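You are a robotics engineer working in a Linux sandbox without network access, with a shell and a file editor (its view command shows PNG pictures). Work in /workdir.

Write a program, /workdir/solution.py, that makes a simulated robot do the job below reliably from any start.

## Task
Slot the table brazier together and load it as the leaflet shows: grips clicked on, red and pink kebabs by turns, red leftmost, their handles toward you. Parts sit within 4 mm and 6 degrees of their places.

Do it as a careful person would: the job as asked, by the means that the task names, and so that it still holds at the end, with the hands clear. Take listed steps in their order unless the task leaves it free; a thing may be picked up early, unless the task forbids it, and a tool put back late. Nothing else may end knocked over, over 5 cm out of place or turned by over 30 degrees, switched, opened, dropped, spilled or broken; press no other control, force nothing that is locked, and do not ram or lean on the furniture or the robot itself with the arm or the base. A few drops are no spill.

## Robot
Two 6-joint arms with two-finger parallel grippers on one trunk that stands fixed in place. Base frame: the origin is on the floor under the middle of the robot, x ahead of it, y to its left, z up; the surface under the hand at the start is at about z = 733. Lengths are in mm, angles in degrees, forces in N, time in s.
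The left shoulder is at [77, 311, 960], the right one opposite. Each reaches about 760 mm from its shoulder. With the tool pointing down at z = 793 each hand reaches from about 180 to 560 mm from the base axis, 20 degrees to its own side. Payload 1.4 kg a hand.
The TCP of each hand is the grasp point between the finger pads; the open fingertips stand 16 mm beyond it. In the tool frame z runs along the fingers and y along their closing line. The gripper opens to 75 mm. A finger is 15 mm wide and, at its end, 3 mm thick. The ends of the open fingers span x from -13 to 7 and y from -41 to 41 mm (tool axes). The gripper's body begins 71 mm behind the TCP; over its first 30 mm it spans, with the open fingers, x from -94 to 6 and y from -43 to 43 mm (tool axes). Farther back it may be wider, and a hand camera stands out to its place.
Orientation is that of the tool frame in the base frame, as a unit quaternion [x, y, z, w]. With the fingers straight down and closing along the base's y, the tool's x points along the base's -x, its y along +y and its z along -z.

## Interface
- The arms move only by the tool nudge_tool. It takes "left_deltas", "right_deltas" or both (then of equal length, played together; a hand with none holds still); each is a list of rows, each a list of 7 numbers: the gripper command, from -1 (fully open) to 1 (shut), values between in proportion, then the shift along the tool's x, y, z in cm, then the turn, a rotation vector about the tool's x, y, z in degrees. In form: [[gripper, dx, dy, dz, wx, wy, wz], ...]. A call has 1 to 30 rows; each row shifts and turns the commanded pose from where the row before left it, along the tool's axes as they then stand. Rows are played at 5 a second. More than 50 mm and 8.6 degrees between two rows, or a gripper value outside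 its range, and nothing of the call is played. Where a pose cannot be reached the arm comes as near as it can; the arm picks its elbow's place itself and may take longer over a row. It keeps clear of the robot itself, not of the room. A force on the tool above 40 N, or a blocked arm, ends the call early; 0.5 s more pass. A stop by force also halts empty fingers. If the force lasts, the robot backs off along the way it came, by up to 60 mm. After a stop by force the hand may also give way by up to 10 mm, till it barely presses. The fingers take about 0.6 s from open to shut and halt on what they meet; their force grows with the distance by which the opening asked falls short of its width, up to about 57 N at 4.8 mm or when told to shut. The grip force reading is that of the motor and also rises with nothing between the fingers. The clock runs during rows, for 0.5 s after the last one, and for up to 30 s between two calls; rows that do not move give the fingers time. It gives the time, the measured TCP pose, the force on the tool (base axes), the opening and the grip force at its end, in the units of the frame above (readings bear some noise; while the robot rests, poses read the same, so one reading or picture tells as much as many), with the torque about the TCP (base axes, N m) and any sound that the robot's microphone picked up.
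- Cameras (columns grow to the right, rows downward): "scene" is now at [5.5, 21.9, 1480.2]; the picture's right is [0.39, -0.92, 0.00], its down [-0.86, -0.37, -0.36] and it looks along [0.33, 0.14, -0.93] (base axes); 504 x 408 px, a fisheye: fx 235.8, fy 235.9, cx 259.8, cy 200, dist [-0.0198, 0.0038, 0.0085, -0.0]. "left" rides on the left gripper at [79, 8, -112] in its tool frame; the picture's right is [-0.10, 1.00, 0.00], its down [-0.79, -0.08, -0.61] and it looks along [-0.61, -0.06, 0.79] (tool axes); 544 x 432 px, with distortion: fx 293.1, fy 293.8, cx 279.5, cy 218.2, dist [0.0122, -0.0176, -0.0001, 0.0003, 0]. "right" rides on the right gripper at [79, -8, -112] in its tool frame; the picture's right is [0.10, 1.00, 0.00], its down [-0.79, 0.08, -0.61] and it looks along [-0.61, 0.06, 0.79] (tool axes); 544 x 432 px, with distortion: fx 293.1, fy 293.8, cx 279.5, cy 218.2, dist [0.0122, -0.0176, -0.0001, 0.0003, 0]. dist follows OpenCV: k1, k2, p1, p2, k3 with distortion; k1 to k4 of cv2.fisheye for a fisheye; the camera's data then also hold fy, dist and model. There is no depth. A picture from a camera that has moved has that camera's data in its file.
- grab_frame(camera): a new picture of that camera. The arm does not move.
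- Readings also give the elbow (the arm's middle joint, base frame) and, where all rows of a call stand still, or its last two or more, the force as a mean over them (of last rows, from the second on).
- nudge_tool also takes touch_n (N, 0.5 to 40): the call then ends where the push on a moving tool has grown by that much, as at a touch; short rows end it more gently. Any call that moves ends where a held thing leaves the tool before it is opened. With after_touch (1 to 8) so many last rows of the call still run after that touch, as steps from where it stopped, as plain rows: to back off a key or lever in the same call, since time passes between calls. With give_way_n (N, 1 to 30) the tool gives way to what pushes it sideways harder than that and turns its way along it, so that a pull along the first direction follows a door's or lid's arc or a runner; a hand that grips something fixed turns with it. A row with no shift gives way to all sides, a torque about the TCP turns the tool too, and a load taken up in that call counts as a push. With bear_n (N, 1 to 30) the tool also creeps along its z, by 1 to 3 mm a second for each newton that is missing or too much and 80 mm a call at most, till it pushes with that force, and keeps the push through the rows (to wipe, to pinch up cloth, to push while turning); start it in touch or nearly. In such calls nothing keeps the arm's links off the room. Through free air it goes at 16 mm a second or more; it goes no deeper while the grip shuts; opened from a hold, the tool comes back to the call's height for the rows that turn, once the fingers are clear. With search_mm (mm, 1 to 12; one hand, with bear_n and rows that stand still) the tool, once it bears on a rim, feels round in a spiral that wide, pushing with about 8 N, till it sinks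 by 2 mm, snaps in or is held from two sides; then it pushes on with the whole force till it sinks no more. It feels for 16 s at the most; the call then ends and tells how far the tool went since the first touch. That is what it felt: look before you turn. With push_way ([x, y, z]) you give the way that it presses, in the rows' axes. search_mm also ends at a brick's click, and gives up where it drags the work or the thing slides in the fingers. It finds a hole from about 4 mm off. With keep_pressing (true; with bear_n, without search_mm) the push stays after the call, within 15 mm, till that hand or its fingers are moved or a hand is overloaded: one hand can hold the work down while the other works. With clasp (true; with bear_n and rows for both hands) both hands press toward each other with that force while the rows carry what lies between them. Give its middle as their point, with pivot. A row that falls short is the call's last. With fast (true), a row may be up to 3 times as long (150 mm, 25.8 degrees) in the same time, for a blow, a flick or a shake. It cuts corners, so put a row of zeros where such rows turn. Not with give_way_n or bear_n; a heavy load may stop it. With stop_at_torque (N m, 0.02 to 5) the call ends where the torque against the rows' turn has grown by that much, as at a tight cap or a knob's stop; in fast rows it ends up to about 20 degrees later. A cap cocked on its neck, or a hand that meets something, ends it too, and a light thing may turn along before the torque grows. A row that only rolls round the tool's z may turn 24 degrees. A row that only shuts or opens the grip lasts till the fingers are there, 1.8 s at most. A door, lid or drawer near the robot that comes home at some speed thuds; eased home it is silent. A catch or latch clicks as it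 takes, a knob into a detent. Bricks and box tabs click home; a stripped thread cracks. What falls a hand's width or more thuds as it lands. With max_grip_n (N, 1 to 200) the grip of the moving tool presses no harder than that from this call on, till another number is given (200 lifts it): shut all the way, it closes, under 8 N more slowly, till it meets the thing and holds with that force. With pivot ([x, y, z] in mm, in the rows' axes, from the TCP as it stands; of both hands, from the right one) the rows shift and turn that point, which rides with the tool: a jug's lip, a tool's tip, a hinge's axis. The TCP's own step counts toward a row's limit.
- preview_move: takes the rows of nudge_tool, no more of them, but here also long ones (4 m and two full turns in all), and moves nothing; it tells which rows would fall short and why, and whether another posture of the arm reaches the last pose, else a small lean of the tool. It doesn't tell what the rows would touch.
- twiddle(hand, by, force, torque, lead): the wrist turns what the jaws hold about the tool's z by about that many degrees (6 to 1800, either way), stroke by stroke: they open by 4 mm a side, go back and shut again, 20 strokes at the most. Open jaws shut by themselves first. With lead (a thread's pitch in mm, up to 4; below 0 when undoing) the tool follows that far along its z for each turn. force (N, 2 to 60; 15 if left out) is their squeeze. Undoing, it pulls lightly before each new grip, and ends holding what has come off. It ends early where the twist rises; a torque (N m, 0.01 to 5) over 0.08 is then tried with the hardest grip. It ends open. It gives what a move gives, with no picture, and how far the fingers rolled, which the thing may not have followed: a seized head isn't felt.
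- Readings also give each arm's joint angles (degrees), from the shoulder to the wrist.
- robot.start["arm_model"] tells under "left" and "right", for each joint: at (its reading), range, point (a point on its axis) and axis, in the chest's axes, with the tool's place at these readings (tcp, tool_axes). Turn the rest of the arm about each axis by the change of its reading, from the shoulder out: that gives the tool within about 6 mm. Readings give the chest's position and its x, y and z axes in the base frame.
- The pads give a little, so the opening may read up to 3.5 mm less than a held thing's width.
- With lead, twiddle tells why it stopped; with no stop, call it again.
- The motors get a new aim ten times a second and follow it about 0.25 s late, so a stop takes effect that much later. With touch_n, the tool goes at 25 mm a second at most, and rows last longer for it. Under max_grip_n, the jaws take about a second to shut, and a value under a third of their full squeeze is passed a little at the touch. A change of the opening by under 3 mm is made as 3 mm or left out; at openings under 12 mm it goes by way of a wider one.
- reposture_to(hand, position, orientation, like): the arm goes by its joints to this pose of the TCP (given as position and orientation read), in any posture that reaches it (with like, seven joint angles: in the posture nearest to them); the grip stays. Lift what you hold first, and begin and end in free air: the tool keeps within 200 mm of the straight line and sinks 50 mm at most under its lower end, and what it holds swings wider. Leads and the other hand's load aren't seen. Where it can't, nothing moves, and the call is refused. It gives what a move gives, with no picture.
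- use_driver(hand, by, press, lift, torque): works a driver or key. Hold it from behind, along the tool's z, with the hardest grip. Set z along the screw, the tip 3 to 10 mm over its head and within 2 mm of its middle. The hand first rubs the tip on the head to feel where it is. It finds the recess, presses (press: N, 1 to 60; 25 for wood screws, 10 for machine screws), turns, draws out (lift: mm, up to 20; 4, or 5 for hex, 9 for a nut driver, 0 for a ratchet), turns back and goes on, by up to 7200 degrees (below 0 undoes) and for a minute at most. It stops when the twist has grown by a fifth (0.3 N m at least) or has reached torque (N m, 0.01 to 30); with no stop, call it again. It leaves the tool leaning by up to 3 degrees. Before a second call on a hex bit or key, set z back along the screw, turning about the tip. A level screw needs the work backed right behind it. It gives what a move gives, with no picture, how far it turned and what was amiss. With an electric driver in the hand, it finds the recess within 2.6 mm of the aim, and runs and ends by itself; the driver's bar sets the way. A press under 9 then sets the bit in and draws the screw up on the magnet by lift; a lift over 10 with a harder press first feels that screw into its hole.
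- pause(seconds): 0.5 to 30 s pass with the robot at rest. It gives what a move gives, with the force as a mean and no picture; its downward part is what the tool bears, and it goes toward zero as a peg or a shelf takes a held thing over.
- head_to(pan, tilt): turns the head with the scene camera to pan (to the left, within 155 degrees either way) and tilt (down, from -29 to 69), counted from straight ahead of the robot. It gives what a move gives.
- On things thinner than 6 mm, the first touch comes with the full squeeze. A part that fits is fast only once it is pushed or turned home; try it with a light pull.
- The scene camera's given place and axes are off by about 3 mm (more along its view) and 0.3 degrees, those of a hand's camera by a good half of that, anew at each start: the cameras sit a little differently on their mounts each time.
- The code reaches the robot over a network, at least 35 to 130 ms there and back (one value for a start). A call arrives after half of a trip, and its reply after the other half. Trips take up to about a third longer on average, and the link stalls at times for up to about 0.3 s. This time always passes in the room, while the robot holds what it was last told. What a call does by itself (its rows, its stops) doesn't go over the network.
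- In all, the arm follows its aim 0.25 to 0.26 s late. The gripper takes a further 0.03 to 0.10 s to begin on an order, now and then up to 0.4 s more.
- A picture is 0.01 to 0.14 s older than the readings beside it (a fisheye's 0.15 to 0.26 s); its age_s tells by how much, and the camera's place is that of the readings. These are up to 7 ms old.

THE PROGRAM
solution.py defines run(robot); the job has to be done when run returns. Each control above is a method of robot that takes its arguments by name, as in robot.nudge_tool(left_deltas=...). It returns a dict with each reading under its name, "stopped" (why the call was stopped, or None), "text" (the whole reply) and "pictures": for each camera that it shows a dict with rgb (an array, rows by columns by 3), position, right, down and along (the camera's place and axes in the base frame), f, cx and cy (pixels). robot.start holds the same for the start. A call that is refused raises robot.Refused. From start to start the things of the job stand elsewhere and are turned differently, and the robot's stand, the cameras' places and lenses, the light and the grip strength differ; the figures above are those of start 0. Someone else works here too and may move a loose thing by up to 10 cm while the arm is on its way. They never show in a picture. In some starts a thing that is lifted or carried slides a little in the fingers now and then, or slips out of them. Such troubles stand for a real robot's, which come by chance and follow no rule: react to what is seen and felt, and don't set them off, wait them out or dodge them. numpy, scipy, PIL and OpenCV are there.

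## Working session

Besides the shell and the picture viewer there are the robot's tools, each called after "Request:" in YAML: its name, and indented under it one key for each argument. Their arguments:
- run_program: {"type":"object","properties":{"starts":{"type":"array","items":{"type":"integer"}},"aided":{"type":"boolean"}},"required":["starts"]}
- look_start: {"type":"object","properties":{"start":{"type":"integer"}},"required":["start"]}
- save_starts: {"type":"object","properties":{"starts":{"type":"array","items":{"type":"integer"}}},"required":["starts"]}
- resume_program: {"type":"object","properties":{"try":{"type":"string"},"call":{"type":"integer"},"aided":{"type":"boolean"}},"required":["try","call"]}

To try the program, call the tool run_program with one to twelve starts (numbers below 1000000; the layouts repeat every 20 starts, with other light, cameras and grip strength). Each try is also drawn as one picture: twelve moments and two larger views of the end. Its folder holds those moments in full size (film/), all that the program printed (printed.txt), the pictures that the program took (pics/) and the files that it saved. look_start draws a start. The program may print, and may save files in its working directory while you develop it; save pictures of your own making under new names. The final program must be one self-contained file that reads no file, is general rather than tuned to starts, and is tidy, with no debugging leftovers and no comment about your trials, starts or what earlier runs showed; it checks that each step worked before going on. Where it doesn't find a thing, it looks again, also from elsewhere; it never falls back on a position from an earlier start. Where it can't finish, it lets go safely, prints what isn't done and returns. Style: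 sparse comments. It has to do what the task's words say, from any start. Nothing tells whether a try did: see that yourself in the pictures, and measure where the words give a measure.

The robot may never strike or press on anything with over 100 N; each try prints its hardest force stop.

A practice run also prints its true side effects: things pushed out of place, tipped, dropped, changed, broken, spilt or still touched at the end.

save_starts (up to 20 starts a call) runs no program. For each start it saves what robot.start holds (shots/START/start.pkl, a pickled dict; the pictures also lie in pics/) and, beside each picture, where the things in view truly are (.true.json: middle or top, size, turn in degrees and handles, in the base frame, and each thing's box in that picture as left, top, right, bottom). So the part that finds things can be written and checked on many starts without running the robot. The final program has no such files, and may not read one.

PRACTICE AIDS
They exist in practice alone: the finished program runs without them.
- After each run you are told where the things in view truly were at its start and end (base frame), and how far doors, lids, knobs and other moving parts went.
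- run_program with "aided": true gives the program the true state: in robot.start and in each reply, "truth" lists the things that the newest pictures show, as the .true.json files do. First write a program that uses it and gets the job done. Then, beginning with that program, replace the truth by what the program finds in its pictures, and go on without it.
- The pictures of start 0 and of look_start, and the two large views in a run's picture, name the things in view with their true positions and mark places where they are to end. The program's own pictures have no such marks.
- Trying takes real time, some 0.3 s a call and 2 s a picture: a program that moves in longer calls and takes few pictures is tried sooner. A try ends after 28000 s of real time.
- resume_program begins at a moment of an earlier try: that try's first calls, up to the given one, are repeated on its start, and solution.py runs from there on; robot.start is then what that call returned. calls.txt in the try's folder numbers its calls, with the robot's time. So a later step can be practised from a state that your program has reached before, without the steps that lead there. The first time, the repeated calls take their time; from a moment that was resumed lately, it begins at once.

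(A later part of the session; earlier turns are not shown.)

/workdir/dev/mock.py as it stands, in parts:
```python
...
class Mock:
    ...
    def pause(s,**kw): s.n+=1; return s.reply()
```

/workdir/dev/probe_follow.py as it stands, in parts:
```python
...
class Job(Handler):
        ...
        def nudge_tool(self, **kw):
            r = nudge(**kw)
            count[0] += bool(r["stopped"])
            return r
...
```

```bash
cd /workdir && sed -n 340,385p solution.py; sed -n 2420,3024p solution.py
```

```text
def briquette_shape():
    s = Shape()
    s.prism(circle(18, 6), (-43, 43), DARK, LENGTHWISE, solid=True)
    return s.finish()


def grip_shape():
    s = Shape()
    s.prism(mirrored([(29.6, 0.4), (29.6, 25.6)]), (-6.1, 6.1), BROWN, UPRIGHT, solid=True)
    return s.finish(8)


MEAT = {RED: [(-52, 14.4), (52, 14.4)], PINK: [(-55.3, 6), (-49.8, 12.2), (45.8, 12.2), (52.3, 6)]}


def kebab_shape(meat, roll=np.eye(4)):
    s = Shape()
    s.slack = 0.55
    s.prism(rounded(7.3, 6.1, 2.5, 3), (-159.3, -96), BROWN, roll @ LENGTHWISE, solid=True, face=0, creases=False)
    for a, b in ((-96, -48), (48, 89.5)):
        s.prism([(a, -4.6), (b, -4.6), (b, 4.6), (a, 4.6)], (-1, 1), ANY, roll, solid=True)
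    s.slack = 1.3
    s.lathe(MEAT[meat], meat)
    return s.finish()


def tray_shape():
    s = Shape()
    s.block((-142, 142), (-149, 149), (0, 4), WHITE)
    s.slack = 1.2
    s.prism(rounded(144, 151, 14), (3, 10), WHITE, face=0)
    for a in (1, -1):
        s.block((-138, 138), sorted((a * 147, a * 151)), (0, 11), WHITE)
        s.block(sorted((a * 140, a * 144)), (-145, 145), (0, 11), WHITE)
    return s.finish(30)


RACK_PITCH, RACK_FLOOR = 55.0, 6.0


def rack_shape():
    s = Shape()
    for x in (-40, 40):
        s.block((x - 9, x + 9), (-28, 3 * RACK_PITCH + 28), (0, RACK_FLOOR), ANY)
        for k in range(4):
            s.block((x - 9, x + 9), (k * RACK_PITCH - 11, k * RACK_PITCH + 11), (RACK_FLOOR, 22), ANY)
            raise Setback(f"{name} does not go in")
        self.let_go(hand, name, "base", bool(stage.steps))
        self.placed[name] = place
        B.things[name].local = B.things[name].local @ inv(place.slant)
        sinking = [1, 1, 2 + max(short, 0), 2, 2, 1]
        B.loosen(name, np.add(sinking, lengthwise(name, 2)))
        B.constrain(name, place.on, place.pose, stage.play)
        rise = max(headroom(B, name, B.pose(name), B.pose(hand)) + 10, stage.rise / 2)
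        aside = 1.3 * (B.pose(name) @ place.slant)[:2, 2] * rise
        self.glide(hand, shift(*aside, rise) @ B.pose(hand), 70)
        found = self.observe(cameras[-1], [name])[name]
        if found.seen > 25 and not found.ok:
            B.loosen(name, sinking)
            raise Lost(name)
        if not shows(found):
            self.confirm(name, hand, "scene")


# ---------------------------------------------------------------- job

def stage(kind, spots, rise, entry, play, dip=0, hops=((0, 0),), halt=0, steps=(-3,), safe=4.5, turns=(0, 180),
          snap=False, on=None, rails=0):
    """One picture of the leaflet. The spots are in the frame of the base, whose x points to the robot's left.
    A part comes in from `rise` above its spot, meets its guides at `entry` and is within them `dip` lower; if it
    catches, it is tried a little aside, by each of the `hops`. It is aimed anew at the height `halt`, with the
    fingertips no lower than `rails` over the table, and goes on down by the heights in `steps`. It may be let go
    below `safe`, from where its weight takes it home, and is left with `play`."""
    return SimpleNamespace(**locals())


def notches(xs):
    return [shift(x, 0, FLOOR + SIDE_RISE + NOTCH + 1) @ turn("z", -90) for x in xs]


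AROUND = ((0, 0), (0, 1.5), (0, -1.5), (2, 0), (-2, 0))
ACROSS = [(0, y) for y in (0, 0.7, -0.7, 1.4, -1.4, 0, 2.1, -2.1)]
STAGES = [
    stage("end_plate", [shift(x, 0, FLOOR) @ turn("z", 90) for x in (END_X, -END_X)], 55, 20,
          (0.6, 0.5, 0.6, 1, 0.2, 0.3), 10, AROUND, safe=9),
    stage("side_plate", [shift(0, y, FLOOR + SIDE_RISE) for y in (SIDE_Y, -SIDE_Y)], 96, 65,
          (0.7, 0.7, 0.6, 1, 0.2, 0.3), 10, AROUND, 42, (24, 10, -3), 18),
    stage("grate", [shift(0, 0, FLOOR + LEDGE)], 100, 70, (FREE, FREE, 0.6, 0.2, 0.2, FREE), 10, halt=7),
    stage("briquette", [shift(x, 0, FLOOR + LEDGE + 18.8) for x in (68, -68)], 90, 12,
          (FREE, FREE, 0.7, 2, 0.5, FREE), halt=2, steps=(), safe=14, rails=FLOOR + LEDGE + 15),
    stage("grip", [shift(x, 0, FLOOR + TAB_TOP - 16) @ turn("z", 90) for x in (END_X, -END_X)], 50, 16,
          (1, 0.5, 1, 1, 1, 1), 5, ACROSS, safe=9.5, snap=True, on="end_plate"),
    stage("red_kebab", notches(NOTCHES[::-2]), 45, 8, (FREE, 1, 0.7, 3, 0.5, 0.7), steps=(-1.5,), turns=(0,)),
    stage("pink_kebab", notches(NOTCHES[-2::-2]), 45, 8, (FREE, 1, 0.7, 3, 0.5, 0.7), steps=(-1.5,), turns=(0,))]
# A skewer that is on edge is let go at a slant, from where it tips flat.
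SLANTS = [shift(0, 1.6 * side, 5) @ turn("x", 21 * side) for side in (1, -1)]
PARTS = [stage.kind for stage in STAGES]
PASSING, GIVE_UP = 6.0, 7
SMALL = ("briquette", "grip")
MOVABLE = SMALL + ("grate",)
TROUBLES = (Setback, ArithmeticError, LookupError, ValueError)


def by_air(kind, g):
    """Whether a thing held in this grasp goes straight to the other hand, rather than by way of the table."""
    return "plate" in kind or g.style == "ends"


def reach_cost(belief, bases):
    """How awkward the hardest seats are for each pose of the base, by grasps in which their parts can come."""
    bases, total = bases @ turn("z", 180 * (heading(bases) < 0)), 0
    for stage, spot in ((STAGES[1], 1), (STAGES[2], 0), (STAGES[5], 0), (STAGES[6], 0)):
        choices, names, best = grasps(stage.kind), belief.named(stage.kind), 8
        plain = choices.cost == 0
        for hand, angle in itertools.product(HANDS, stage.turns):
            usable = np.full(plain.sum(), stage.kind == "side_plate" or not names)
            for name in names:
                picks = grasps_at(hand, stage.kind, belief.pose(name))[plain]
                usable |= np.isfinite(rate(belief, hand, name, belief.pose(name), picks, 0, 4, 3.5))
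            tools = (bases @ stage.spots[spot] @ turn("z", angle))[:, None] @ choices.pose[plain][usable]
            costs = awkwardness(belief, hand, tools, shift(z=stage.rise) @ tools, 4) + (hand == "right") * (spot == 1)
            best = np.minimum(best, costs.min(1, initial=8))
        total = total + best ** 3
    return np.cbrt(total)


def floor_room(belief, names, poses, points):
    """For each pose, the least distance of its points from the footprints of the named things."""
    free = np.uint8(relief(belief, names) == 0)
    signed = cv2.distanceTransform(free, cv2.DIST_L2, 5) - cv2.distanceTransform(1 - free, cv2.DIST_L2, 5)
    return 2 * in_parts(lambda part: sample(signed, cells(carry(part, points))).min(1), poses)


def rim_room(belief, names, bases):
    """Room between the named things and the rim of the base, for each of its poses."""
    ring = np.array(rounded(150, 102.5, 10))
    rim = np.vstack([np.linspace(a, b, int(norm(a - b) / 14) + 1, False) for a, b in zip(ring, np.roll(ring, 1, 0))])
    return floor_room(belief, names, bases, np.c_[rim, np.zeros(len(rim))])


def plan_slide(belief, leeway):
    """Poses that slide the base past its neighbours till it lies across, with all its seats in reach.
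    Parts that are easily moved may be in the way, at a price."""
    start, loose = belief.pose("base"), belief.named(*MOVABLE)
    askew = abs(wrap(heading(start) - 90, 180))
    if askew < 15.5 and reach_cost(belief, start[None])[0] < 2.8 + leeway:
        return []
    axes = span(120, 8), span(128, 8), span(110 if askew > 40 else 20 + 5 * round(askew / 5), 5)
    dx, dy, angle = grid(*axes)
    poses = shift(dx, dy) @ start @ turn("z", angle)
    room = rim_room(belief, set(belief.things) - {"base", *loose}, poses)
    crowding = np.minimum(np.exp((14 - room) / 5), 1e4)
    spacing = np.array([rim_room(belief, [name], poses) for name in loose]).reshape(-1, len(poses))
    large = np.array([name == "grate" for name in loose])
    hindrance = crowding + (5 + 5 * large) @ ramp(spacing, 18, 8)
    index = np.arange(len(poses)).reshape([len(axis) for axis in axes])
    edges = []
    for step in list(itertools.product((-1, 0, 1), repeat=3))[14:]:
        a, b = (index[tuple(slice(max(s * k, 0), n + min(s * k, 0)) for k, n in zip(step, index.shape))].ravel()
                for s in (1, -1))
        edges.append((norm(np.array(step) * (8, 8, 12)) * (1 + (hindrance[a] + hindrance[b]) / 4), a, b))
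    weight, a, b = np.concatenate(edges, 1)
    graph = coo_matrix((weight, (a.astype(int), b.astype(int))), (len(poses),) * 2)
    cost, before = dijkstra(graph, False, len(poses) // 2, return_predecessors=True)
    askew = np.abs(wrap(heading(poses) - 90, 180))
    hemmed = (120 + 200 * large) @ ramp(spacing + 12 * large[:, None], 32, 20)
    cost += np.where(askew < 14, 60 * crowding + hemmed + 2 * askew, np.inf)
    cost += 5 * np.maximum(np.abs(poses[:, 0, 3] - 485) - 20, 0)
    goals = np.r_[np.argsort(cost)[:400], np.argsort(cost + 1e4 * (poses[:, 0, 3] > 495))[:400]]
    route = [goals[np.argmin(cost[goals] + 20 * np.maximum(reach_cost(belief, poses[goals]), 2) ** 3)]]
    while before[route[-1]] >= 0:
        route.append(before[route[-1]])
    return list(poses[route[-2::-1]])


def blockers(belief, route):
    """The parts that the base would brush on its route, or hem in at the end."""
    rooms = {name: rim_room(belief, [name], np.array(route)) for name in belief.named(*MOVABLE) * bool(route)}
    return [name for name, room in rooms.items() if room.min() < 8 or room[-1] < 20 * (name != "grate")]


def cheapest(choices, costs, name):
    """The hand and grasp with the least cost, given a row of costs for each hand."""
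    costs = np.add(costs, choices.cost)
    if not np.isfinite(costs.min()):
        raise Setback(f"no hold on {name}")
    k, best = np.unravel_index(costs.argmin(), costs.shape)
    return HANDS[k], choices[best]


class Job(Handler):
    """Works through the leaflet."""

    def __init__(self, robot):
        super().__init__(robot)
        self.setbacks, self.slides, self.route, self.relayed, self.centred = 0, 0, [], [], False

    def slide_base(self, route):
        """Pinches the rim of the base and slides it along the first part of the route."""
        B, choices, route = self.belief, grasps("base"), route[:9]
        costs = np.array([[rate(B, hand, "base", T, choices) for T in [B.pose("base")] + route]
                          for hand in HANDS]).max(1)
        move = to_vector(inv(B.pose("base")) @ route[-1])
        push = unit(np.r_[move[:2], 130 * move[5] * DEG])
        costs += np.abs(130 * push[2] - choices.pose[:, 0, 3] * push[1] + choices.pose[:, 1, 3] * push[0]) / 50
        if not np.isfinite(costs.min()) and len(route) > 1:
            return self.slide_base(route[:len(route) // 2])
        hand, g = cheapest(choices, costs, "base")
        self.seize(hand, "base", g)
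        local = inv(B.pose("base")) @ B.pose(hand)
        try:
            for T in route:
                if self.glide(hand, T @ local, 45):
                    raise Setback("the base is stuck")
            self.settle(hand, T @ local, 1.5, 5)
        finally:
            self.let_go(hand, "base")
            T = B.pose("base")
            B.put("base", "base", shift(*T[:2, 3], TABLE) @ turn("z", heading(T)), [5, 5, 0.4, 0.1, 0.1, 2.5])
        self.glide(hand, shift(z=60) @ B.pose(hand))
        self.confirm("base", hand, "scene")

    def places(self, stage):
        """The ways in which a part may sit in the first free spot of a stage."""
        facing = turn("z", 0 if heading(self.belief.pose("base")) > 0 else 180)
        taken = {place.spot: name for name, place in self.placed.items()}
        slants = SLANTS if stage.kind in map(KINDS.get, self.belief.on_edge - set(self.placed)) else [np.eye(4)]
        for k, spot in enumerate(stage.spots):
            if (stage.kind, k) not in taken:
                on = taken.get((stage.on, k), "base")
                pose = (facing if on == "base" else inv(self.placed[on].pose) @ facing) @ spot
                return [SimpleNamespace(stage=stage, on=on, pose=pose @ turn("z", angle), spot=(stage.kind, k),
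                                        slant=slant) for angle in stage.turns for slant in slants]
        return []

    def strays(self):
        """The parts that lie loose on or in the brazier."""
        B = self.belief
        loose = [name for name in B.named(*PARTS) if name not in self.placed and B.things[name].parent not in HANDS]
        points = {name: carry(B.relative(name, "base")[0], B.shape(name).skin) for name in loose}
        return [name for name in loose if (np.abs(points[name][:, :2]) < (140, 92)).all(1).any()]

    def is_free(self, place):
        path = shift(z=np.arange(0, place.stage.rise, 5)) @ self.belief.pose(place.on) @ place.pose
        return distance_to(self.belief, self.strays(), carry(path, SHAPES[place.stage.kind].skin), 5).min() > 4

    def seat_costs(self, hand, name, places, choices, least, tightest):
        B, costs = self.belief, np.full((len(places), len(choices)), np.inf)
        usable = np.isin(choices.style, ("flat", "edge"))
        held = choices[usable]
        held.pose = held.held
        for row, place in zip(costs, places * int(usable.any())):
            T = shift(z=9 * bool(place.stage.rails)) @ B.pose(place.on) @ place.pose @ place.slant
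            row[usable] = rate(B, hand, name, T, held, place.stage.rise, least, tightest)
            if len(place.stage.hops) > 1:
                # Pushed by a hand that leans much, a part locks in its guides.
                row[usable] += (tilt(T @ held.pose) / 39) ** 10
        return costs

    def onward_costs(self, name, places):
        """For each hand and grasp: the cost of seating the thing, and of doing so or else passing it on.
        Tight grasps count only where there is no other, or after setbacks."""
        choices, onward = grasps(KINDS[name]), {}
        for least, tightest in ((2.5, 2), (1.5, 0), (0.5, -2)):
            direct = {hand: self.seat_costs(hand, name, places, choices, least, tightest).min(0) for hand in HANDS}
            if np.isfinite(list(direct.values())).any() and self.setbacks < 6 - 2 * tightest:
                break
        for hand in HANDS:
            theirs, costs = direct[OTHER[hand]], direct[hand].copy()
            theirs = np.where(theirs <= np.sort(theirs)[5], theirs, np.inf)
            for k in np.flatnonzero((choices.style == "flat") & (costs > 2 * PASSING)):
                g = choices[k]
                taken = taking_costs(hand, g, inv(g.held), choices, theirs) if by_air(KINDS[name], g) else theirs
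                costs[k] = min(costs[k], 2 * PASSING + min(taken.min(), theirs.min() + 15))
            onward[hand] = costs + choices.cost
        return direct, onward

    def pick_costs(self, hand, name, T):
        """The grasps on a thing at T, and their costs. After setbacks, tighter ones count and chance has a say."""
        choices = grasps_at(hand, self.belief.things[name].kind, T)
        gaps = [gap(pose, choices.pose) for side, thing, pose in self.missed if (side, thing) == (hand, name)]
        misses = sum((far < 10) & (angle < 12) for far, angle in gaps)
        chance = self.rng.uniform(0, 0.7 * self.setbacks, len(choices)) + 3 * misses ** 2
< truncated lines 284-346 >
... place."""
        B, shape = self.belief, self.belief.shape(name)
        direct, onward = self.onward_costs(name, places)
        for h, (k, g) in itertools.product(HANDS, enumerate(grasps(KINDS[name]))):
            if by_air(KINDS[name], g):
                direct[h][k] = PASSING + taking_costs(h, g, inv(g.held), grasps(KINDS[name]), onward[OTHER[h]]).min()
            direct[h][k] = min(direct[h][k], 40)

        def worth(poses):
            rests, best = np.array([settled(shape, T) for T in poses]), 99
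            for h in HANDS:
                choices = grasps_at(h, KINDS[name], rests[0])
                usable = np.isfinite(choices.cost)
                tools = rests[:, None] @ choices.pose[usable]
                costs = awkwardness(B, h, tools, shift(z=50) @ tools) + (choices.cost + direct[h])[usable]
                best = np.minimum(best, costs.min(1))
            return best

        spots = self.free_spots(hand, name, worth)
        costs = [min((self.pick_costs(h, name, settled(shape, T))[1] + direct[h]).min() for h in HANDS) for T in spots]
        if not np.isfinite(costs).any():
            raise Setback(f"no spot to leave {name} for another grasp")
        self.lower(hand, name, spots[np.argmin(costs + np.arange(len(costs)) / 20)])

    def carry_on(self, hand, name, due):
        """Seats the held thing or, if this grasp can't or its place is not ready for it, passes it on."""
        kind = KINDS[name]
        places = self.places(next(stage for stage in STAGES if stage.kind == kind))
        costs = self.seat_costs(hand, name, places, self.actual_grasp(hand, name), least=0, tightest=-3)[:, 0]
        ready = kind == due.kind and self.is_free(places[0])
        if ready and costs.min() > 1.5 * PASSING and by_air(kind, self.grasp[hand]):
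            meeting = self.meeting(hand, name, grasps(kind), self.onward_costs(name, places)[1][OTHER[hand]])
            if meeting:
                return self.hand_over(hand, name, *meeting)
            self.setbacks += 1
        if ready and np.isfinite(costs.min()):
            return self.put(hand, name, places[costs.argmin()])
        self.relayed.append(name)
        self.setbacks += self.relayed.count(name) > 3
        if "plate" in kind:
            return self.lower(hand, name, self.origin[name])
        return self.relay(hand, name, places)

    def clear_away(self, name):
        """Picks up a thing that is in the way."""
        if KINDS[name] == "grip" and name not in self.inspected:
            self.inspect(name)
        T = self.belief.pose(name)
        options = [(cost, hand, g) for hand in HANDS for g, cost in zip(*self.pick_costs(hand, name, T))]
        cost, hand, g = min(options, key=lambda option: option[0])
        if not np.isfinite(cost):
            raise Setback(f"no way to move {name} aside")
        self.pick(hand, name, g)

    def draw_near(self, name):
        """Presses the shut fingertips on a plate that lies out of reach and draws it to where it can be picked up.
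        Returns whether there was a way to."""
        B, T, middle = self.belief, self.belief.pose(name), centre(self.belief, name)
        hand = min(HANDS, key=lambda hand: norm(middle - shoulder(hand)))
        x, y, _ = middle - shoulder(hand)
        if np.hypot(x, y) < 620 or middle[2] > TABLE + 14:
            return False
        lean, roll = grid((45, 52, 59), (60, 90, -60, -90))
        tools = shift(*middle) @ turn("z", np.arctan2(y, x) / DEG) @ turn("y", 180 - lean) @ turn("z", roll)
        tools, options = tools @ shift(z=-16), []
        for move in np.column_stack(grid((-25, -50, -75, -100), -SIDE[hand] * np.arange(0, 161, 40))):
            path = shift(*np.outer(move, np.linspace(0, 1, 8)))[:, None]
            if floor_room(B, set(B.things) - {name}, path[2:, 0] @ T, B.shape(name).skin).min() > 6:
                room = clearance(B, hand, path @ tools, 0, [name, OTHER[hand]], sink=20).min(0)
                costs = awkwardness(B, hand, path @ tools, shift(z=50) @ path @ tools).max(0) + norm(move) / 100
                costs += np.where(room > 10, self.pick_costs(hand, name, path[-1, 0] @ T)[1].min(), np.inf)
                options.append((costs.min(), tools[costs.argmin()], shift(*move)))
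        cost, tool, move = min(options, key=lambda option: option[0], default=(np.inf, None, None))
        if not np.isfinite(cost):
            return False
        self.park(OTHER[hand])
        self.jaws(hand, 1)
        self.go(hand, shift(z=50) @ tool)
        self.glide(hand, tool, 40, contact=True)
        self.bear(hand, 13)
        self.glide(hand, move @ B.true_tool(hand, self.aim[hand]), 40, contact=True)
        self.bear(hand, 0.0)
        enter(B, name, KINDS[name], move @ T, 10)
        self.glide(hand, shift(z=60) @ B.pose(hand))
        self.fallen[name] = T
        self.find_fallen(name)
        if name in B.things and norm(centre(B, name) - middle) < 12:
            raise Setback(f"{name} did not come along")
        return True

    def at_hand(self, kind):
        """The parts of a kind that are still to be placed and whose poses are known well."""
        return [name for name in self.belief.named(kind) if name not in self.placed
                and (kind != "end_plate" or name in self.inspected)]

    def fetch(self, places):
        """Picks up a part for the places; what lies loose in the brazier comes first."""
        kind = places[0].stage.kind
        for name in self.strays():
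            if KINDS[name] != kind:
                return self.clear_away(name)
        if not self.at_hand(kind):
            for name in set(self.belief.named(kind)) - set(self.placed):
                self.forget(name)
            self.search(kind)
        if not self.at_hand(kind):
            raise Setback(f"no {kind} found")
        for name in sorted(set(self.at_hand(kind)) - self.inspected) * (kind == "grip"):
            self.inspect(name)
        names = self.at_hand(kind)
        urgent = [name for name in names if name in self.strays() or name in self.belief.on_edge]
        choice = self.choose(urgent or names, places)
        if choice:
            self.pick(*choice)
        elif kind != "end_plate" or not any(map(self.draw_near, names)):
            raise Setback(f"no way to take the {kind} to its place")

    def straighten(self, name):
        """Takes hold of a part that lies a little to one side on its seat, lightly if a skewer, and shifts it."""
        B, place, choices = self.belief, self.placed[name], grasps(KINDS[name])
        choices.force[choices.force < 200] = 4
        hand, g = cheapest(choices, [rate(B, hand, name, B.pose(name), choices) for hand in HANDS], name)
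        self.seize(hand, name, g)
        try:
            self.slide_along(hand, name, place, 0.8)
        finally:
            self.let_go(hand, name, "base")
            B.loosen(name, [1.5] * 6)
            B.constrain(name, place.on, place.pose, place.stage.play)
        self.glide(hand, shift(z=45) @ B.pose(hand))
        self.confirm(name, hand, "scene")

    def centre_grate(self):
        """Looks closely at the grate, whose rails will guide the briquettes, and shifts it if it is off."""
        B, shots, self.centred = self.belief, [], True
        B.loosen("grate", [2, 2, 0, 0, 0, 1])
        for _ in range(2):
            self.glance(carry(B.pose("grate"), B.shape("grate").corners), shots, (230, 330))
        if norm(self.misfit("grate", self.placed["grate"])[:2] / (2, 1.3)) > 1:
            self.straighten("grate")

    def sits(self, name, overhang=0):
        if name not in self.placed or name not in self.belief.things or name in self.belief.on_edge:
            return False
        misfit = np.maximum(np.abs(self.misfit(name, self.placed[name])) - lengthwise(name, overhang), 0)
        return norm(misfit[:3]) < 3.2 and norm(misfit[3:]) < 5

    def reconsider(self, name):
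        """Settles by pictures from two sides whether a part is off its place or only seemed to be."""
        B, place, shots = self.belief, self.placed[name], []
        B.loosen(name, [2] * 6, shift(*centre(B, name)))
        B.loosen(name, lengthwise(name, 4))
        for _ in range(2):
            self.glance(carry(B.pose(name), B.shape(name).corners), shots, (230, 330))
        seated = copy.deepcopy(B)
        seated.on_edge.discard(name)
        seated.put(name, KINDS[name], B.relative(place.on, "base")[0] @ place.pose, [0.6] * 6, "base")
        seated.loosen(name, lengthwise(name, 5))
        trials = [(recall(seated, shots, name) + 0.04, seated), (max(recall(B, shots, name), 0.6), B)]
        adopt_best(B, trials)

    def reopen(self):
        """Counts the parts that do not sit in their places as not placed."""
        for name in list(self.placed):
            if name in self.belief.things and not self.sits(name):
                self.reconsider(name)
            if not self.sits(name, 18):
                print(f"{name} does not sit right")
                del self.placed[name]
        self.centred &= "grate" in self.placed

    def check(self):
        """Looks the finished brazier over from two sides, and from more till all the skewers have been measured."""
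        B, shots, names = self.belief, [], self.belief.named("grip", "red_kebab", "pink_kebab")
        for name in self.placed:
            B.loosen(name, [0.7] * 6, shift(*centre(B, name)))
            B.loosen(name, lengthwise(name, 5))
        for k in range(5):
            unsure = [name for name in names if k < 2 or B.spread(name, "base")[0] > 1]
            points = [carry(B.pose(name), B.shape(name).corners) for name in unsure]
            if unsure and self.glance(np.vstack(points), shots, (280, 380)):
                for name in unsure:
                    found = track(B, self.view, name, self.slack(name))
                    if found.seen > 15 and found.quality < 0.4:
                        raise Lost(name)
        self.reopen()

    def step(self):
        """Makes the next move. Returns whether the job is done."""
        B = self.belief
        if "base" not in B.things or not self.calibrated:
            self.search(*COUNTS)
            return False
        self.reopen()
        holding = [(hand, name) for hand in HANDS for name in B.held(hand)]
        if not holding:
            self.route = [] if self.placed else plan_slide(B, 1.0 * self.slides)
        due, astray = next(filter(self.places, STAGES), None), [name for name in self.placed if not self.sits(name)]
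        if holding:
            self.carry_on(*holding[0], due)
        elif blockers(B, self.route):
            self.clear_away(blockers(B, self.route)[0])
        elif self.route:
            self.slides += 1
            self.slide_base(self.route)
        elif "grate" in self.placed and not self.centred:
            self.centre_grate()
        elif astray:
            self.straighten(astray[0])
        elif due:
            self.fetch(self.places(due))
        else:
            self.check()
            return all(map(self.sits, self.placed)) and not any(map(self.places, STAGES))
        return False

    def back_off(self):
        """Ends all pressing and lifts low hands clear."""
        B = self.belief
        for hand in HANDS:
            self.trim[hand] = np.zeros(6)
            if B.pressing[hand]:
                self.bear(hand, 0.0)
            if not B.held(hand) and not self.asked[hand]:
                self.jaws(hand, B.opening[hand] + 16)
            if B.pose(hand)[2, 3] < TALLEST or clearance(B, hand, B.pose(hand), ignore=[OTHER[hand]]) < 10:
                rising = shift(z=[50, 35, 20, 0]) @ B.pose(hand)
                self.glide(hand, rising[np.argmax(B.solve(hand, rising)[1] > 0)], 50)

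    def recover(self, setback):
        """Looks at everything anew, and more closely at a thing that fell or was lost from sight."""
        B, name, shots = self.belief, getattr(setback, "name", None), []
        self.back_off()
        dropped = sorted(set(self.fallen) - set(self.placed))
        self.search()
        for other in dropped:
            self.find_fallen(other)
        if name not in B.things:
            return
        if KINDS[name] == "grip":
            self.inspected.discard(name)
        parent = B.things[name].parent
        if parent in HANDS:
            self.find_in_hand(name, self.picture(parent))
            return self.confirm(name, "scene", parent)
        for _ in range(2):
            if self.glance(carry(B.pose(name), B.shape(name).corners), shots, (250, 350)):
                found = track(B, self.view, name, ([10, 10, 6, 6, 6, 8], shift(*centre(B, name))))
                if shows(found) and found.quality > 0.65:
                    return
        if name != "base":
            self.give_up_on(name)
            self.find_fallen(name)
        elif not self.placed:
            self.forget(name)

    def set_down(self, hand, name):
        """Leaves the held thing on a free spot, or else on whatever lies right below it."""
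        B, spots = self.belief, self.free_spots(hand, name)[:3]
        spots.insert(0 if "plate" in name else 3, self.origin[name])
        for T in spots:
            with contextlib.suppress(*TROUBLES):
                if B.held(hand):
                    self.lower(hand, name, T)
        if B.held(hand):
            drops = shift(z=-np.arange(0, 400, 2.0))
            points = carry(drops @ B.pose(name), B.shape(name).skin)
            room = np.minimum(distance_to(B, set(B.things) - {name}, points, 5), points[..., 2] - TABLE).min(1)
            self.glide(hand, drops[np.argmax(room < 1)] @ B.pose(hand), 40, contact=True)
            self.let_go(hand, name)
            self.glide(hand, shift(z=60) @ B.pose(hand))

    def retire(self):
        """Sets down whatever is still held and takes the hands away."""
        for hand in HANDS:
            with contextlib.suppress(*TROUBLES):
                self.back_off()
            for name in self.belief.held(hand):
                with contextlib.suppress(*TROUBLES):
                    self.set_down(hand, name)
            with contextlib.suppress(*TROUBLES):
                self.park(hand)

    def work(self):
        setback, furthest, moves = None, 0, 0
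        while self.setbacks <= GIVE_UP and moves < 45:
            try:
                if setback:
                    self.recover(setback)
                setback = None
                if self.step():
                    break
            except TROUBLES as trouble:
                print(f"setback: {trouble}")
                setback, self.setbacks = trouble, self.setbacks + 1
            moves += 1
            if len(self.placed) > furthest:
                furthest, self.setbacks, moves = len(self.placed), 0, 0
        self.retire()
        left = [name for name, kind in KINDS.items() if kind in PARTS and not self.sits(name)]
        print("not done: " + ", ".join(left) if left else "the brazier is assembled and loaded")


def run(robot):
    Job(robot).work()
```

```bash
cd /workdir && for d in runs/*; do if [ -f $d/solution.py ] && [ $(wc -l < $d/solution.py) -lt 60 ] && grep -q "max_grip_n" $d/solution.py; then echo $d; fi; done | tr '\n' ' '; for d in runs/09[0-3]_*; do if [ $(wc -l < $d/solution.py) -lt 60 ]; then echo "== $d"; cat $d/solution.py | cut -c1-200; head -c 2600 $d/printed.txt; fi; done
```

```text
runs/091_start337 runs/092_start337 runs/093_start337 runs/094_start337 runs/095_start337 runs/096_start337 runs/097_start337 runs/098_start337 runs/099_start337 runs/100_start337 runs/101_start337 runs/112_start502 == runs/090_start337
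def run(robot):
    r = robot.start
    print({k: v for k, v in r.items() if k.startswith("right") or k in ("stopped", "clock")})
    print(r.get("text", "")[:600])
    robot.grab_frame(camera="right")
    for _ in range(3):
        r = robot.pause(seconds=0.5)
        print(r["right_grip_width"], r["right_gripper_force"], r["right_wrist_force"], r["right_position"])
{'stopped': 'stopped in row 1 (right hand): the held thing left the tool; the commanded pose is now the measured one', 'clock': 942.2, 'right_position': [438.9, -225.5, 750.9], 'right_orientation': [0.0, 0.946, -0.002, 0.324], 'right_wrist_force': [1.0, 0.7, 1.7], 'right_mean force': [-1.59, 0.29, 2.47], 'right_torque': [0.02, 0.08, -0.02], 'right_grip_width': 23.0, 'right_gripper_force': 0.1, 'right_joint angles': [13.5, 30.1, 0.0, 134.4, -21.6, 98.3, 10.6], 'right_elbow': [208.0, -264.0, 1187.9], "right joints allow a turn about the tool's z of": [110.0, -130.0]}
clock: 942.2
left_position: [139.7, 417.1, 1003.1]
left_orientation: [-0.47, 0.881, 0.027, 0.055]
left_wrist_force: [1.1, 0.5, 1.0]
left_mean force: [0.71, 0.78, 0.51]
left_torque: [-0.04, 0.0, -0.03]
left_grip_width: 32.0
left_gripper_force: 0.0
left_joint angles: [-56.0, -25.1, 0.0, 117.9, 80.1, 89.8, 0.2]
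left_elbow: [9.1, 224.0, 1199.0]
right_position: [438.9, -225.5, 750.9]
right_orientation: [0.0, 0.946, -0.002, 0.324]
right_wrist_force: [1.0, 0.7, 1.7]
right_mean force: [-1.59, 0.29, 2.47]
right_torque: [0.02, 0.08, -0.02]
right_grip_width: 23.0
right_gripper_force: 0.1
right_joint angl
22.7 0.0 [-0.8, -0.2, 0.2] [439.2, -225.3, 751.2]
22.7 0.1 [-0.5, -0.7, 1.4] [439.2, -225.3, 751.2]
22.7 0.1 [0.0, -0.6, 0.5] [439.2, -225.3, 751.2]
== runs/091_start337
import numpy as np
def run(robot):
    def rows(ws, **kw):
        r = robot.nudge_tool(right_deltas=[[1 - w / 37.5, 0, 0, 0, 0, 0, 0] for w in ws], **kw)
        return "%.1f/%.1f%s" % (r["right_grip_width"], r["right_gripper_force"], "!" if r["stopped"] else ""), r["clock"]
    tests = dict(
        fine=lambda: rows(np.linspace(32, 22.8, 13)[1:]),
        three=lambda: rows([29, 25.9, 22.8]),
        two=lambda: (rows([26]), rows([22.8]))[1],
        fine23_4=lambda: rows(np.linspace(32, 23.4, 13)[1:]),
        two23_4=lambda: (rows([26.6]), rows([23.4]))[1],
        one24=lambda: rows([24]),
        one23_4=lambda: rows([23.4]),
        lim=lambda: rows([22.8], max_grip_n=6),
    )
    for k, f in tests.items():
        out = []
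        for _ in range(8):
            _, t0 = rows([32], max_grip_n=200)
            s, t1 = f()
            out.append(s)
        print(k, " ".join(out), round(t1 - t0, 1))
    rows([32], max_grip_n=200)
fine 22.7/2.1 22.7/1.4 22.7/0.4 22.7/0.1 22.7/0.1 22.7/0.0 22.7/0.1 22.7/0.1 3.5
three 22.7/0.2 23.0/0.0 23.0/0.2 23.0/0.1 22.7/0.0 22.7/0.1 22.7/0.1 22.7/0.0 1.1
two 22.7/0.0 22.7/0.1 22.7/0.0 22.7/0.1 22.7/0.0 22.7/0.0 22.7/0.0 22.7/0.0 1.7
fine23_4 22.7/0.0 22.7/0.1 23.0/0.1 23.0/0.0 23.0/0.2 23.0/0.1 23.0/0.0 23.0/0.1 3.0
two23_4 23.8/0.1 23.8/0.1 23.8/0.0 23.8/0.0 23.8/0.0 23.8/0.1 23.8/0.1 23.8/0.0 2.2
one24 23.8/0.1 23.8/0.1 23.8/0.0 23.8/0.0 23.8/0.0 23.8/0.1 23.8/0.0 23.8/0.1 0.9
one23_4 23.8/0.1 23.8/0.1 23.8/0.2 23.8/0.0 23.8/0.1 23.8/0.0 23.8/0.0 23.8/0.1 1.0
lim 22.0/1.5 23.0/0.0 22.3/0.8 22.3/0.5 23.4/0.0 23.4/0.1 22.3/1.1 22.7/0.7 1.1
== runs/092_start337
import numpy as np
def run(robot):
    def rows(ws, **kw):
        r = robot.nudge_tool(right_deltas=[[1 - w / 37.5, 0, 0, 0, 0, 0, 0] for w in ws], **kw)
        return "%.1f/%.1f%s" % (r["right_grip_width"], r["right_gripper_force"], "!" if r["stopped"] else ""), r["clock"]
    robot.grab_frame(camera="right")
    for w in (26, 25.5, 25, 24.6, 24.3, 24, 23.7, 23.4, 23.1, 22.8):
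      for k, f in dict(two=lambda: (rows([w+3.2]), rows([w]))[1], one=lambda: rows([w])).items():
        out = []
        for _ in range(4):
            _, t0 = rows([33], max_grip_n=200)
            s, t1 = f()
            out.append(s)
        print(w, k, " ".join(out), round(t1 - t0, 1))
    robot.grab_frame(camera="right")
    rows([32], max_grip_n=200)
26 two 26.3/1.7 24.5/3.1 24.5/2.0 25.9/1.4 2.0
26 one 26.3/0.6 26.3/0.0 26.3/0.1 26.3/0.1 1.0
25.5 two 25.6/0.0 25.6/0.1 25.6/0.1 25.6/0.1 2.2
25.5 one 25.6/0.1 25.6/0.0 25.6/0.0 25.6/0.1 1.0
25 two 25.6/0.0 25.6/0.1 25.6/0.1 25.6/0.1 2.2
25 one 25.6/0.2 25.6/0.1 25.6/0.1 25.6/0.2 1.0
24.6 two 24.5/0.0 24.5/0.0 24.5/0.1 24.5/0.1 2.2
24.6 one 24.5/0.1 24.5/0.2 24.5/0.0 24.5/0.1 0.9
24.3 two 24.5/0.1 24.5/0.0 24.5/0.1 24.5/0.2 2.2
24.3 one 24.5/0.0 24.5/0.0 24.5/0.2 24.5/0.0 1.0
24 two 24.5/0.0 24.5/0.1 24.5/0.1 24.5/0.0 2.2
24 one 24.5/0.1 24.5/0.1 24.5/0.0 24.5/0.1 1.0
23.7 two 23.4/0.0 23.4/0.1 23.4/0.1 23.4/0.1 1.7
23.7 one 23.4/0.0 23.4/0.1 23.4/0.1 23.4/0.1 0.7
23.4 two 23.4/0.0 23.4/0.0 23.4/0.1 23.4/0.0 2.1
23.4 one 23.4/0.0 23.4/0.0 23.4/0.0 23.4/0.1 1.0
23.1 two 23.4/0.1 23.4/0.1 23.4/0.1 23.4/0.2 2.2
23.1 one 23.4/0.5 23.4/0.0 23.4/0.0 23.4/0.2 1.1
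22.8 two 22.3/0.6 22.7/0.1 22.7/0.2 22.7/1.4 1.7
22.8 one 23.0/0.2 23.0/0.6 23.0/0.2 23.0/0.3 5.6
== runs/093_start337
import numpy as np
def run(robot):
    def say(r): return "%.1f/%.1f%s" % (r["right_grip_width"], r["right_gripper_force"], "!" if r["stopped"] else "")
    def size(r): return [t['size'] for t in r['truth'] if 'minced' in t['name'] and abs(t['centre'][1]+224)<15]
    def rows(ws, **kw):
        r=robot.nudge_tool(right_deltas=[[1 - w / 37.5, 0, 0, 0, 0, 0, 0] for w in ws], **kw)
        return say(r), r['clock']
    print(say(robot.start), size(robot.grab_frame(camera="right")))
    for name,seq,kw in [('one26',[26],{})]*3+[('one25',[25],{})]*3+[('lim3_23',[22.8],dict(max_grip_n=3))]*3+[('two26',[29.2,26],{})]*4:
        t0=rows([33],max_grip_n=200)[1]
        out=[rows([w],**kw) for w in seq]
        out=[(a,round(b-t0,1)) for a,b in out]+[say(robot.pause(seconds=0.5)) for _ in range(2)]
        print(name, out, size(robot.grab_frame(camera="right")))
    rows([33])
32.0/0.1 [[28.0, 250.0, 28.0]]
one26 [('26.3/2.2', 0.9), '26.3/2.7', '26.3/1.7'] [[28.0, 250.0, 28.0]]
one26 [('24.5/3.0', 1.2), '24.5/3.0', '24.5/2.8'] [[28.0, 250.0, 28.0]]
one26 [('24.5/2.9', 1.1), '24.5/2.9', '24.5/2.7'] [[28.0, 250.0, 28.0]]
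one25 [('23.8/4.0', 0.8), '23.8/4.1', '23.8/4.1'] [[28.0, 250.0, 28.0]]
one25 [('24.8/2.4', 0.9), '24.8/2.1', '24.8/2.5'] [[28.0, 250.0, 28.0]]
one25 [('25.2/1.5', 1.0), '25.2/1.7', '25.2/1.6'] [[28.0, 250.0, 28.0]]
lim3_23 [('24.1/3.9', 1.1), '24.1/3.1', '24.1/3.7'] [[28.0, 250.0, 28.0]]
lim3_23 [('23.8/3.3', 1.4), '23.8/4.0', '23.8/3.2'] [[28.0, 250.0, 28.0]]
lim3_23 [('23.8/3.5', 1.1), '23.8/3.7', '23.8/3.6'] [[28.0, 250.0, 28.0]]
two26 [('28.8/0.1', 0.8), ('25.9/1.8', 2.1), '25.9/1.1', '25.9/1.3'] [[28.0, 250.0, 28.0]]
two26 [('29.2/0.1', 0.7), ('26.3/1.6', 2.0), '26.3/0.6', '26.3/0.6'] [[28.0, 250.0, 28.0]]
two26 [('29.2/0.0', 1.3), ('26.3/0.1', 2.6), '26.3/0.1', '26.3/0.2'] [[28.0, 250.0, 28.0]]
two26 [('29.5/0.1', 0.9), ('26.3/0.0', 2.2), '26.3/0.0', '26.3/0.1'] [[28.0, 250.0, 28.0]]
```

```bash
cd /workdir && for d in runs/099_* runs/100_*; do echo "== $d"; cat $d/solution.py | cut -c1-200; done
```

```text
== runs/099_start337
import numpy as np, pickle
def run(robot):
    def say(r): return "%.1f/%.1f%s" % (r["right_grip_width"], r["right_gripper_force"], "!" if r["stopped"] else "")
    def rows(w, f):
        return robot.nudge_tool(right_deltas=[[1 - w / 37.5, 0,0,0, 0, 0, 0]], max_grip_n=f)
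    for name,first,second in [('E19.8',19.8,None),('E18',18,None),('D',0,(3.2,4)),('C',0,(1,4)),('B',0,(0.3,200))]:
        out=[]
        for k in range(16):
            rows(32,4); r=rows(first,4); s=say(r)
            if second: s+='>'+say(rows(r['right_grip_width']-second[0],second[1]))
            out.append(s)
        print(name,*out)
    rows(32,4)
== runs/100_start337
import numpy as np, pickle
def run(robot):
    def say(r): return "%.1f/%.1f%s" % (r["right_grip_width"], r["right_gripper_force"], "!" if r["stopped"] else "")
    def rows(w, f):
        return robot.nudge_tool(right_deltas=[[1 - w / 37.5, 0,0,0, 0, 0, 0]], max_grip_n=f)
    for name,f,second in [('B3',3,(0.4,200)),('B2.5',2.5,(0.7,200)),('B3.5',3.5,(0.4,200))]:
        out=[]
        for k in range(24):
            rows(32,f); r=rows(0,f); s=say(r)
            if second: s+='>'+say(rows(r['right_grip_width']-second[0],second[1]))
            out.append(s)
        print(name,*out)
    rows(32,4)
```

```bash
cd /workdir && ls -d runs/*start337; head -3 runs/101_start337/calls.txt; wc -l runs/101_start337/calls.txt runs/100_start337/calls.txt; cat > solution.py <<'E'
def run(robot):
    def s(r): return "%.2f:%.1f/%.0f" % (r["clock"] - t0, r["right_grip_width"], r["right_gripper_force"])
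    t0 = robot.start["clock"]
    r = robot.nudge_tool(right_deltas=[[1, 0.001, 0, 0, 0, 0, 0]], max_grip_n=3.5)
    out = [s(r)]
    p = robot.preview_move(right_deltas=[[1, 0.001, 0, 0, 0, 0, 0]])
    print({k: v for k, v in p.items() if k != "pictures"})
    for _ in range(14):
        out.append(s(robot.grab_frame(camera="right")))
    print(*out)
E
```

```text
runs/089_start337
runs/090_start337
runs/091_start337
runs/092_start337
runs/093_start337
runs/094_start337
runs/095_start337
runs/096_start337
runs/097_start337
runs/098_start337
runs/099_start337
runs/100_start337
runs/101_start337
1 3.0 s nudge_tool
2 6.0 s nudge_tool
3 7.2 s head_to
  899 runs/101_start337/calls.txt
  783 runs/100_start337/calls.txt
 1682 total
```

Request:
resume_program:
  try: "111_start502"
  call: 451

```text
start 502: the program crashed; ended at 811 s after 3 calls; force stops 0; side effects: mangal minced broken; mangal minced is still touched; picture: runs/113_start502/film.png
truly, at the start (base frame, mm): brazier base middle [454.0, 22.0, 747.0], turned -91.0 degrees; brazier end plate middle [500.0, 330.0, 801.0], turned -90.0 degrees; notched side plate middle [390.0, 330.0, 776.0], turned -90.0 degrees; brazier end plate middle [630.0, 291.0, 750.0], turned 16.0 degrees; notched side plate middle [445.0, 330.0, 776.0], turned -90.0 degrees; coal grate middle [290.0, 341.0, 749.0], turned 95.0 degrees; charcoal briquette middle [255.0, -1.0, 749.0], turned -130.0 degrees; charcoal briquette middle [251.0, -118.0, 749.0], turned 87.0 degrees; lamb cube kebab middle [434.0, -199.0, 751.0], turned -84.0 degrees; minced kebab middle [444.0, -293.0, 751.0], turned -84.0 degrees; lamb cube kebab middle [439.0, -246.0, 751.0], turned -84.0 degrees; minced kebab middle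 [458.0, -433.0, 751.0], turned -84.0 degrees; lamb cube kebab middle [453.0, -386.0, 751.0], turned -84.0 degrees; minced kebab middle [449.0, -340.0, 751.0], turned -84.0 degrees; wooden carrying grip middle [236.0, -213.0, 739.0], turned -39.0 degrees; wooden carrying grip middle [243.0, -406.0, 746.0], turned -109.0 degrees
truly, at the end (base frame, mm): brazier base middle [454.0, 22.0, 747.0], turned -91.0 degrees; brazier end plate middle [455.0, 144.0, 803.0], turned 179.0 degrees; notched side plate middle [389.0, 22.0, 808.0], turned 89.0 degrees; brazier end plate middle [453.0, -100.0, 803.0], turned -1.0 degrees; notched side plate middle [519.0, 21.0, 808.0], turned 89.0 degrees; coal grate middle [454.0, 23.0, 791.0], turned 89.0 degrees; charcoal briquette middle [453.0, -46.0, 795.0], turned -90.0 degrees; charcoal briquette middle [454.0, 90.0, 795.0], turned 89.0 degrees; lamb cube kebab middle [419.0, 42.0, 839.0], turned -91.0 degrees; minced kebab middle [419.0, 3.0, 839.0], turned -91.0 degrees; lamb cube kebab middle [417.0, -34.0, 839.0], turned -91.0 degrees; minced kebab middle [421.0, 80.0, 839.0], turned -91.0 degrees; lamb cube kebab middle [420.0, 118.0, 839.0], turned -91.0 degrees; minced kebab middle [450.0, -341.0, 751.0], turned -84.0 degrees; wooden carrying grip middle [455.0, 144.0, 863.0], turned 179.0 degrees; wooden carrying grip middle [453.0, -100.0, 863.0], turned -1.0 degrees
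{'stopped': None, 'text': 'every row is in reach', 'every row is in reach': ''}
Traceback (most recent call last):
  File "solution.py", line 9, in run
    out.append(s(robot.grab_frame(camera="right")))
               ~^^^^^^^^^^^^^^^^^^^^^^^^^^^^^^^^^^
  File "solution.py", line 2, in s
    def s(r): return "%.2f:%.1f/%.0f" % (r["clock"] - t0, r["right_grip_width"], r["right_gripper_force"])
                                         ~^^^^^^^^^
KeyError: 'clock'
```

```bash
cd /workdir && cat > solution.py <<'E'
def run(robot):
    def s(r): return "%.1f:%.1f/%.0f" % (r["clock"] - t0, r["left_grip_width"], r["left_gripper_force"])
    for k in range(70):
        r = robot.nudge_tool(left_deltas=[[-1, 0, 0, 0, 0, 0, 0]], max_grip_n=200)
        t0 = r["clock"]
        r = robot.nudge_tool(left_deltas=[[1, 0.1*(-1)**k * (k < 60), 0, 0, 0, 0, 0]], max_grip_n=3.5)
        out = [s(r)]
        for _ in range(2):
            out.append(s(robot.pause(seconds=0.5)))
        print(*out)
E
```

```text
(no output)
```

Request:
resume_program:
  try: "111_start502"
  call: 451

```text
start 502: the program ran to its end; ended at 1163 s after 280 calls; force stops 0; side effects: none; picture: runs/114_start502/film.png
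truly, at the start (base frame, mm): brazier base middle [454.0, 22.0, 747.0], turned -91.0 degrees; brazier end plate middle [500.0, 330.0, 801.0], turned -90.0 degrees; notched side plate middle [390.0, 330.0, 776.0], turned -90.0 degrees; brazier end plate middle [630.0, 291.0, 750.0], turned 16.0 degrees; notched side plate middle [445.0, 330.0, 776.0], turned -90.0 degrees; coal grate middle [290.0, 341.0, 749.0], turned 95.0 degrees; charcoal briquette middle [255.0, -1.0, 749.0], turned -130.0 degrees; charcoal briquette middle [251.0, -118.0, 749.0], turned 87.0 degrees; lamb cube kebab middle [434.0, -199.0, 751.0], turned -84.0 degrees; minced kebab middle [444.0, -293.0, 751.0], turned -84.0 degrees; lamb cube kebab middle [439.0, -246.0, 751.0], turned -84.0 degrees; minced kebab middle [458.0, -433.0, 751.0], turned -84.0 degrees; lamb cube kebab middle [453.0, -386.0, 751.0], turned -84.0 degrees; minced kebab middle [449.0, -340.0, 751.0], turned -84.0 degrees; wooden carrying grip middle [236.0, -213.0, 739.0], turned -39.0 degrees; wooden carrying grip middle [243.0, -406.0, 746.0], turned -109.0 degrees
truly, at the end (base frame, mm): brazier base middle [454.0, 22.0, 747.0], turned -91.0 degrees; brazier end plate middle [455.0, 144.0, 803.0], turned 179.0 degrees; notched side plate middle [389.0, 22.0, 808.0], turned 89.0 degrees; brazier end plate middle [453.0, -100.0, 803.0], turned -1.0 degrees; notched side plate middle [519.0, 21.0, 808.0], turned 89.0 degrees; coal grate middle [454.0, 23.0, 791.0], turned 89.0 degrees; charcoal briquette middle [453.0, -46.0, 795.0], turned -90.0 degrees; charcoal briquette middle [454.0, 90.0, 795.0], turned 89.0 degrees; lamb cube kebab middle [419.0, 42.0, 839.0], turned -91.0 degrees; minced kebab middle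 [419.0, 3.0, 839.0], turned -91.0 degrees; lamb cube kebab middle [417.0, -34.0, 839.0], turned -91.0 degrees; minced kebab middle [421.0, 80.0, 839.0], turned -91.0 degrees; lamb cube kebab middle [420.0, 118.0, 839.0], turned -91.0 degrees; minced kebab middle [449.0, -340.0, 751.0], turned -84.0 degrees; wooden carrying grip middle [455.0, 144.0, 863.0], turned 179.0 degrees; wooden carrying grip middle [453.0, -100.0, 863.0], turned -1.0 degrees
1.5:57.0/0 2.5:39.7/0 3.6:24.0/0
1.3:57.1/0 2.3:42.1/0 3.4:27.1/0
0.8:64.9/0 1.9:48.0/0 2.9:33.0/0
0.8:64.6/0 1.9:49.6/0 2.9:31.5/0
0.8:64.5/0 1.9:49.5/0 2.9:31.5/0
1.3:57.0/0 2.4:42.0/0 3.5:26.9/0
1.2:58.9/0 2.3:42.8/0 3.4:25.9/0
1.2:56.9/0 2.3:42.0/0 3.4:26.9/0
0.8:64.6/0 1.8:49.6/0 2.9:33.5/0
0.8:66.0/0 1.8:47.9/0 2.9:33.0/0
1.3:58.7/0 2.4:40.7/0 3.4:25.7/0
1.3:59.0/0 2.4:44.0/0 3.5:26.0/0
1.1:61.6/0 2.1:43.6/0 3.2:28.6/0
0.8:64.6/0 1.8:49.6/0 2.9:32.5/0
0.9:62.6/0 2.0:47.6/0 3.0:29.6/0
1.8:49.5/0 2.9:34.5/0 4.0:16.5/0
1.3:59.0/0 2.3:40.9/0 3.4:26.0/0
1.3:58.7/0 2.3:40.7/0 3.4:25.7/0
1.3:58.5/0 2.4:43.5/0 3.4:26.3/0
0.9:63.0/0 2.0:48.0/0 3.0:30.0/1
0.8:64.6/0 1.9:47.9/0 3.0:32.8/0
1.3:58.5/0 2.4:43.5/0 3.5:25.5/0
1.3:57.0/0 2.4:42.0/0 3.4:23.9/0
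0.9:63.0/0 2.0:48.0/0 3.0:30.0/0
1.3:56.6/0 2.4:41.6/0 3.5:26.6/0
0.8:66.0/0 1.8:48.0/0 2.9:33.0/0
1.3:56.6/0 2.3:41.6/0 3.4:26.6/0
0.9:63.0/0 1.9:48.0/0 3.0:31.9/0
1.3:58.9/0 2.4:40.8/0 3.4:25.9/0
1.4:55.5/0 2.5:40.6/0 3.5:22.6/0
1.3:57.9/0 2.4:41.0/0 3.4:26.0/0
0.8:65.0/0 1.9:48.1/0 3.0:33.1/0
1.5:55.9/0 2.6:40.9/0 3.7:22.9/0
1.2:59.0/0 2.3:42.8/0 3.4:26.0/0
1.4:58.6/0 2.4:40.6/0 3.5:25.6/0
1.5:55.5/0 2.5:37.6/0 3.6:22.6/0
0.9:62.7/0 2.0:47.7/0 3.0:29.7/0
0.8:66.0/0 1.9:48.0/0 2.9:33.0/0
0.8:64.8/0 1.9:49.8/0 3.0:31.8/0
1.3:60.0/0 2.3:42.0/0 3.4:26.9/0
1.3:60.0/0 2.4:42.0/0 3.4:26.9/0
1.3:57.8/0 2.4:40.8/0 3.5:25.9/0
0.8:64.9/0 1.9:49.9/0 3.0:31.9/0
1.3:57.0/0 2.4:42.0/0 3.5:26.9/0
1.3:56.6/0 2.4:41.6/0 3.5:26.6/0
1.3:57.1/0 2.3:42.1/0 3.4:26.0/0
1.1:60.0/0 2.2:44.9/0 3.2:26.9/0
1.4:55.7/0 2.5:40.7/0 3.6:22.7/0
1.3:57.1/0 2.4:42.1/0 3.5:27.1/0
1.3:60.0/0 2.3:42.0/0 3.4:26.9/0
1.3:56.8/0 2.3:41.8/0 3.4:25.6/0
1.3:56.5/0 2.4:41.5/0 3.4:23.5/0
1.3:57.0/0 2.4:42.0/0 3.5:26.9/0
1.3:56.6/0 2.4:41.6/0 3.4:23.6/0
0.8:64.9/0 1.9:48.0/0 2.9:33.0/0
0.8:65.9/0 2.0:47.9/0 3.1:29.9/0
1.2:56.9/0 2.3:41.9/0 3.4:26.9/0
1.3:58.7/0 2.3:40.7/0 3.4:25.7/0
0.8:64.5/0 1.8:49.5/0 2.9:32.3/0
0.8:65.9/0 1.9:47.9/0 2.9:32.9/0
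5.4:0.0/13 6.5:0.0/14 7.5:0.0/14
5.4:0.0/0 6.5:0.0/0 7.6:0.0/0
5.3:0.0/0 6.4:0.0/0 7.5:0.0/0
5.4:0.0/2 6.5:0.0/2 7.6:0.0/2
5.4:0.0/23 6.5:0.0/23 7.6:0.0/22
5.4:0.0/19 6.4:0.0/19 7.5:0.0/19
5.4:0.0/18 6.5:0.0/18 7.5:0.0/18
5.2:0.0/0 6.3:0.0/0 7.3:0.0/0
5.4:0.0/21 6.5:0.0/21 7.5:0.0/21
5.4:0.0/18 6.5:0.0/18 7.5:0.0/19
```

```bash
cd /workdir && cat > dev/probe_step.py <<'E'
import numpy as np
def run(robot):
    def jaws(w, f):
        r = robot.nudge_tool(right_deltas=[[1 - w / 37.5, 0, 0, 0, 0, 0, 0]], max_grip_n=f)
        out.append("%.1f/%.1f%s(%.1f)" % (r["right_grip_width"], r["right_gripper_force"], "!" * bool(r["stopped"]), r["clock"] - t[0]))
        t[0] = r["clock"]
        return r
    t = [robot.start["clock"]]
    bad = 0
    for k in range(90):
        out = []
        w = jaws(32, 3.5)["right_grip_width"] if k else robot.start["right_grip_width"]
        for _ in range(3):
            w -= 3
            r = jaws(w, 3.5)
        print(k, *out, flush=True)
        bad = bad + 1 if r["right_gripper_force"] < 0.8 else 0
        if bad > 3: break
    jaws(32, 3.5)
E
cp dev/probe_step.py solution.py
```

```text
(no output)
```

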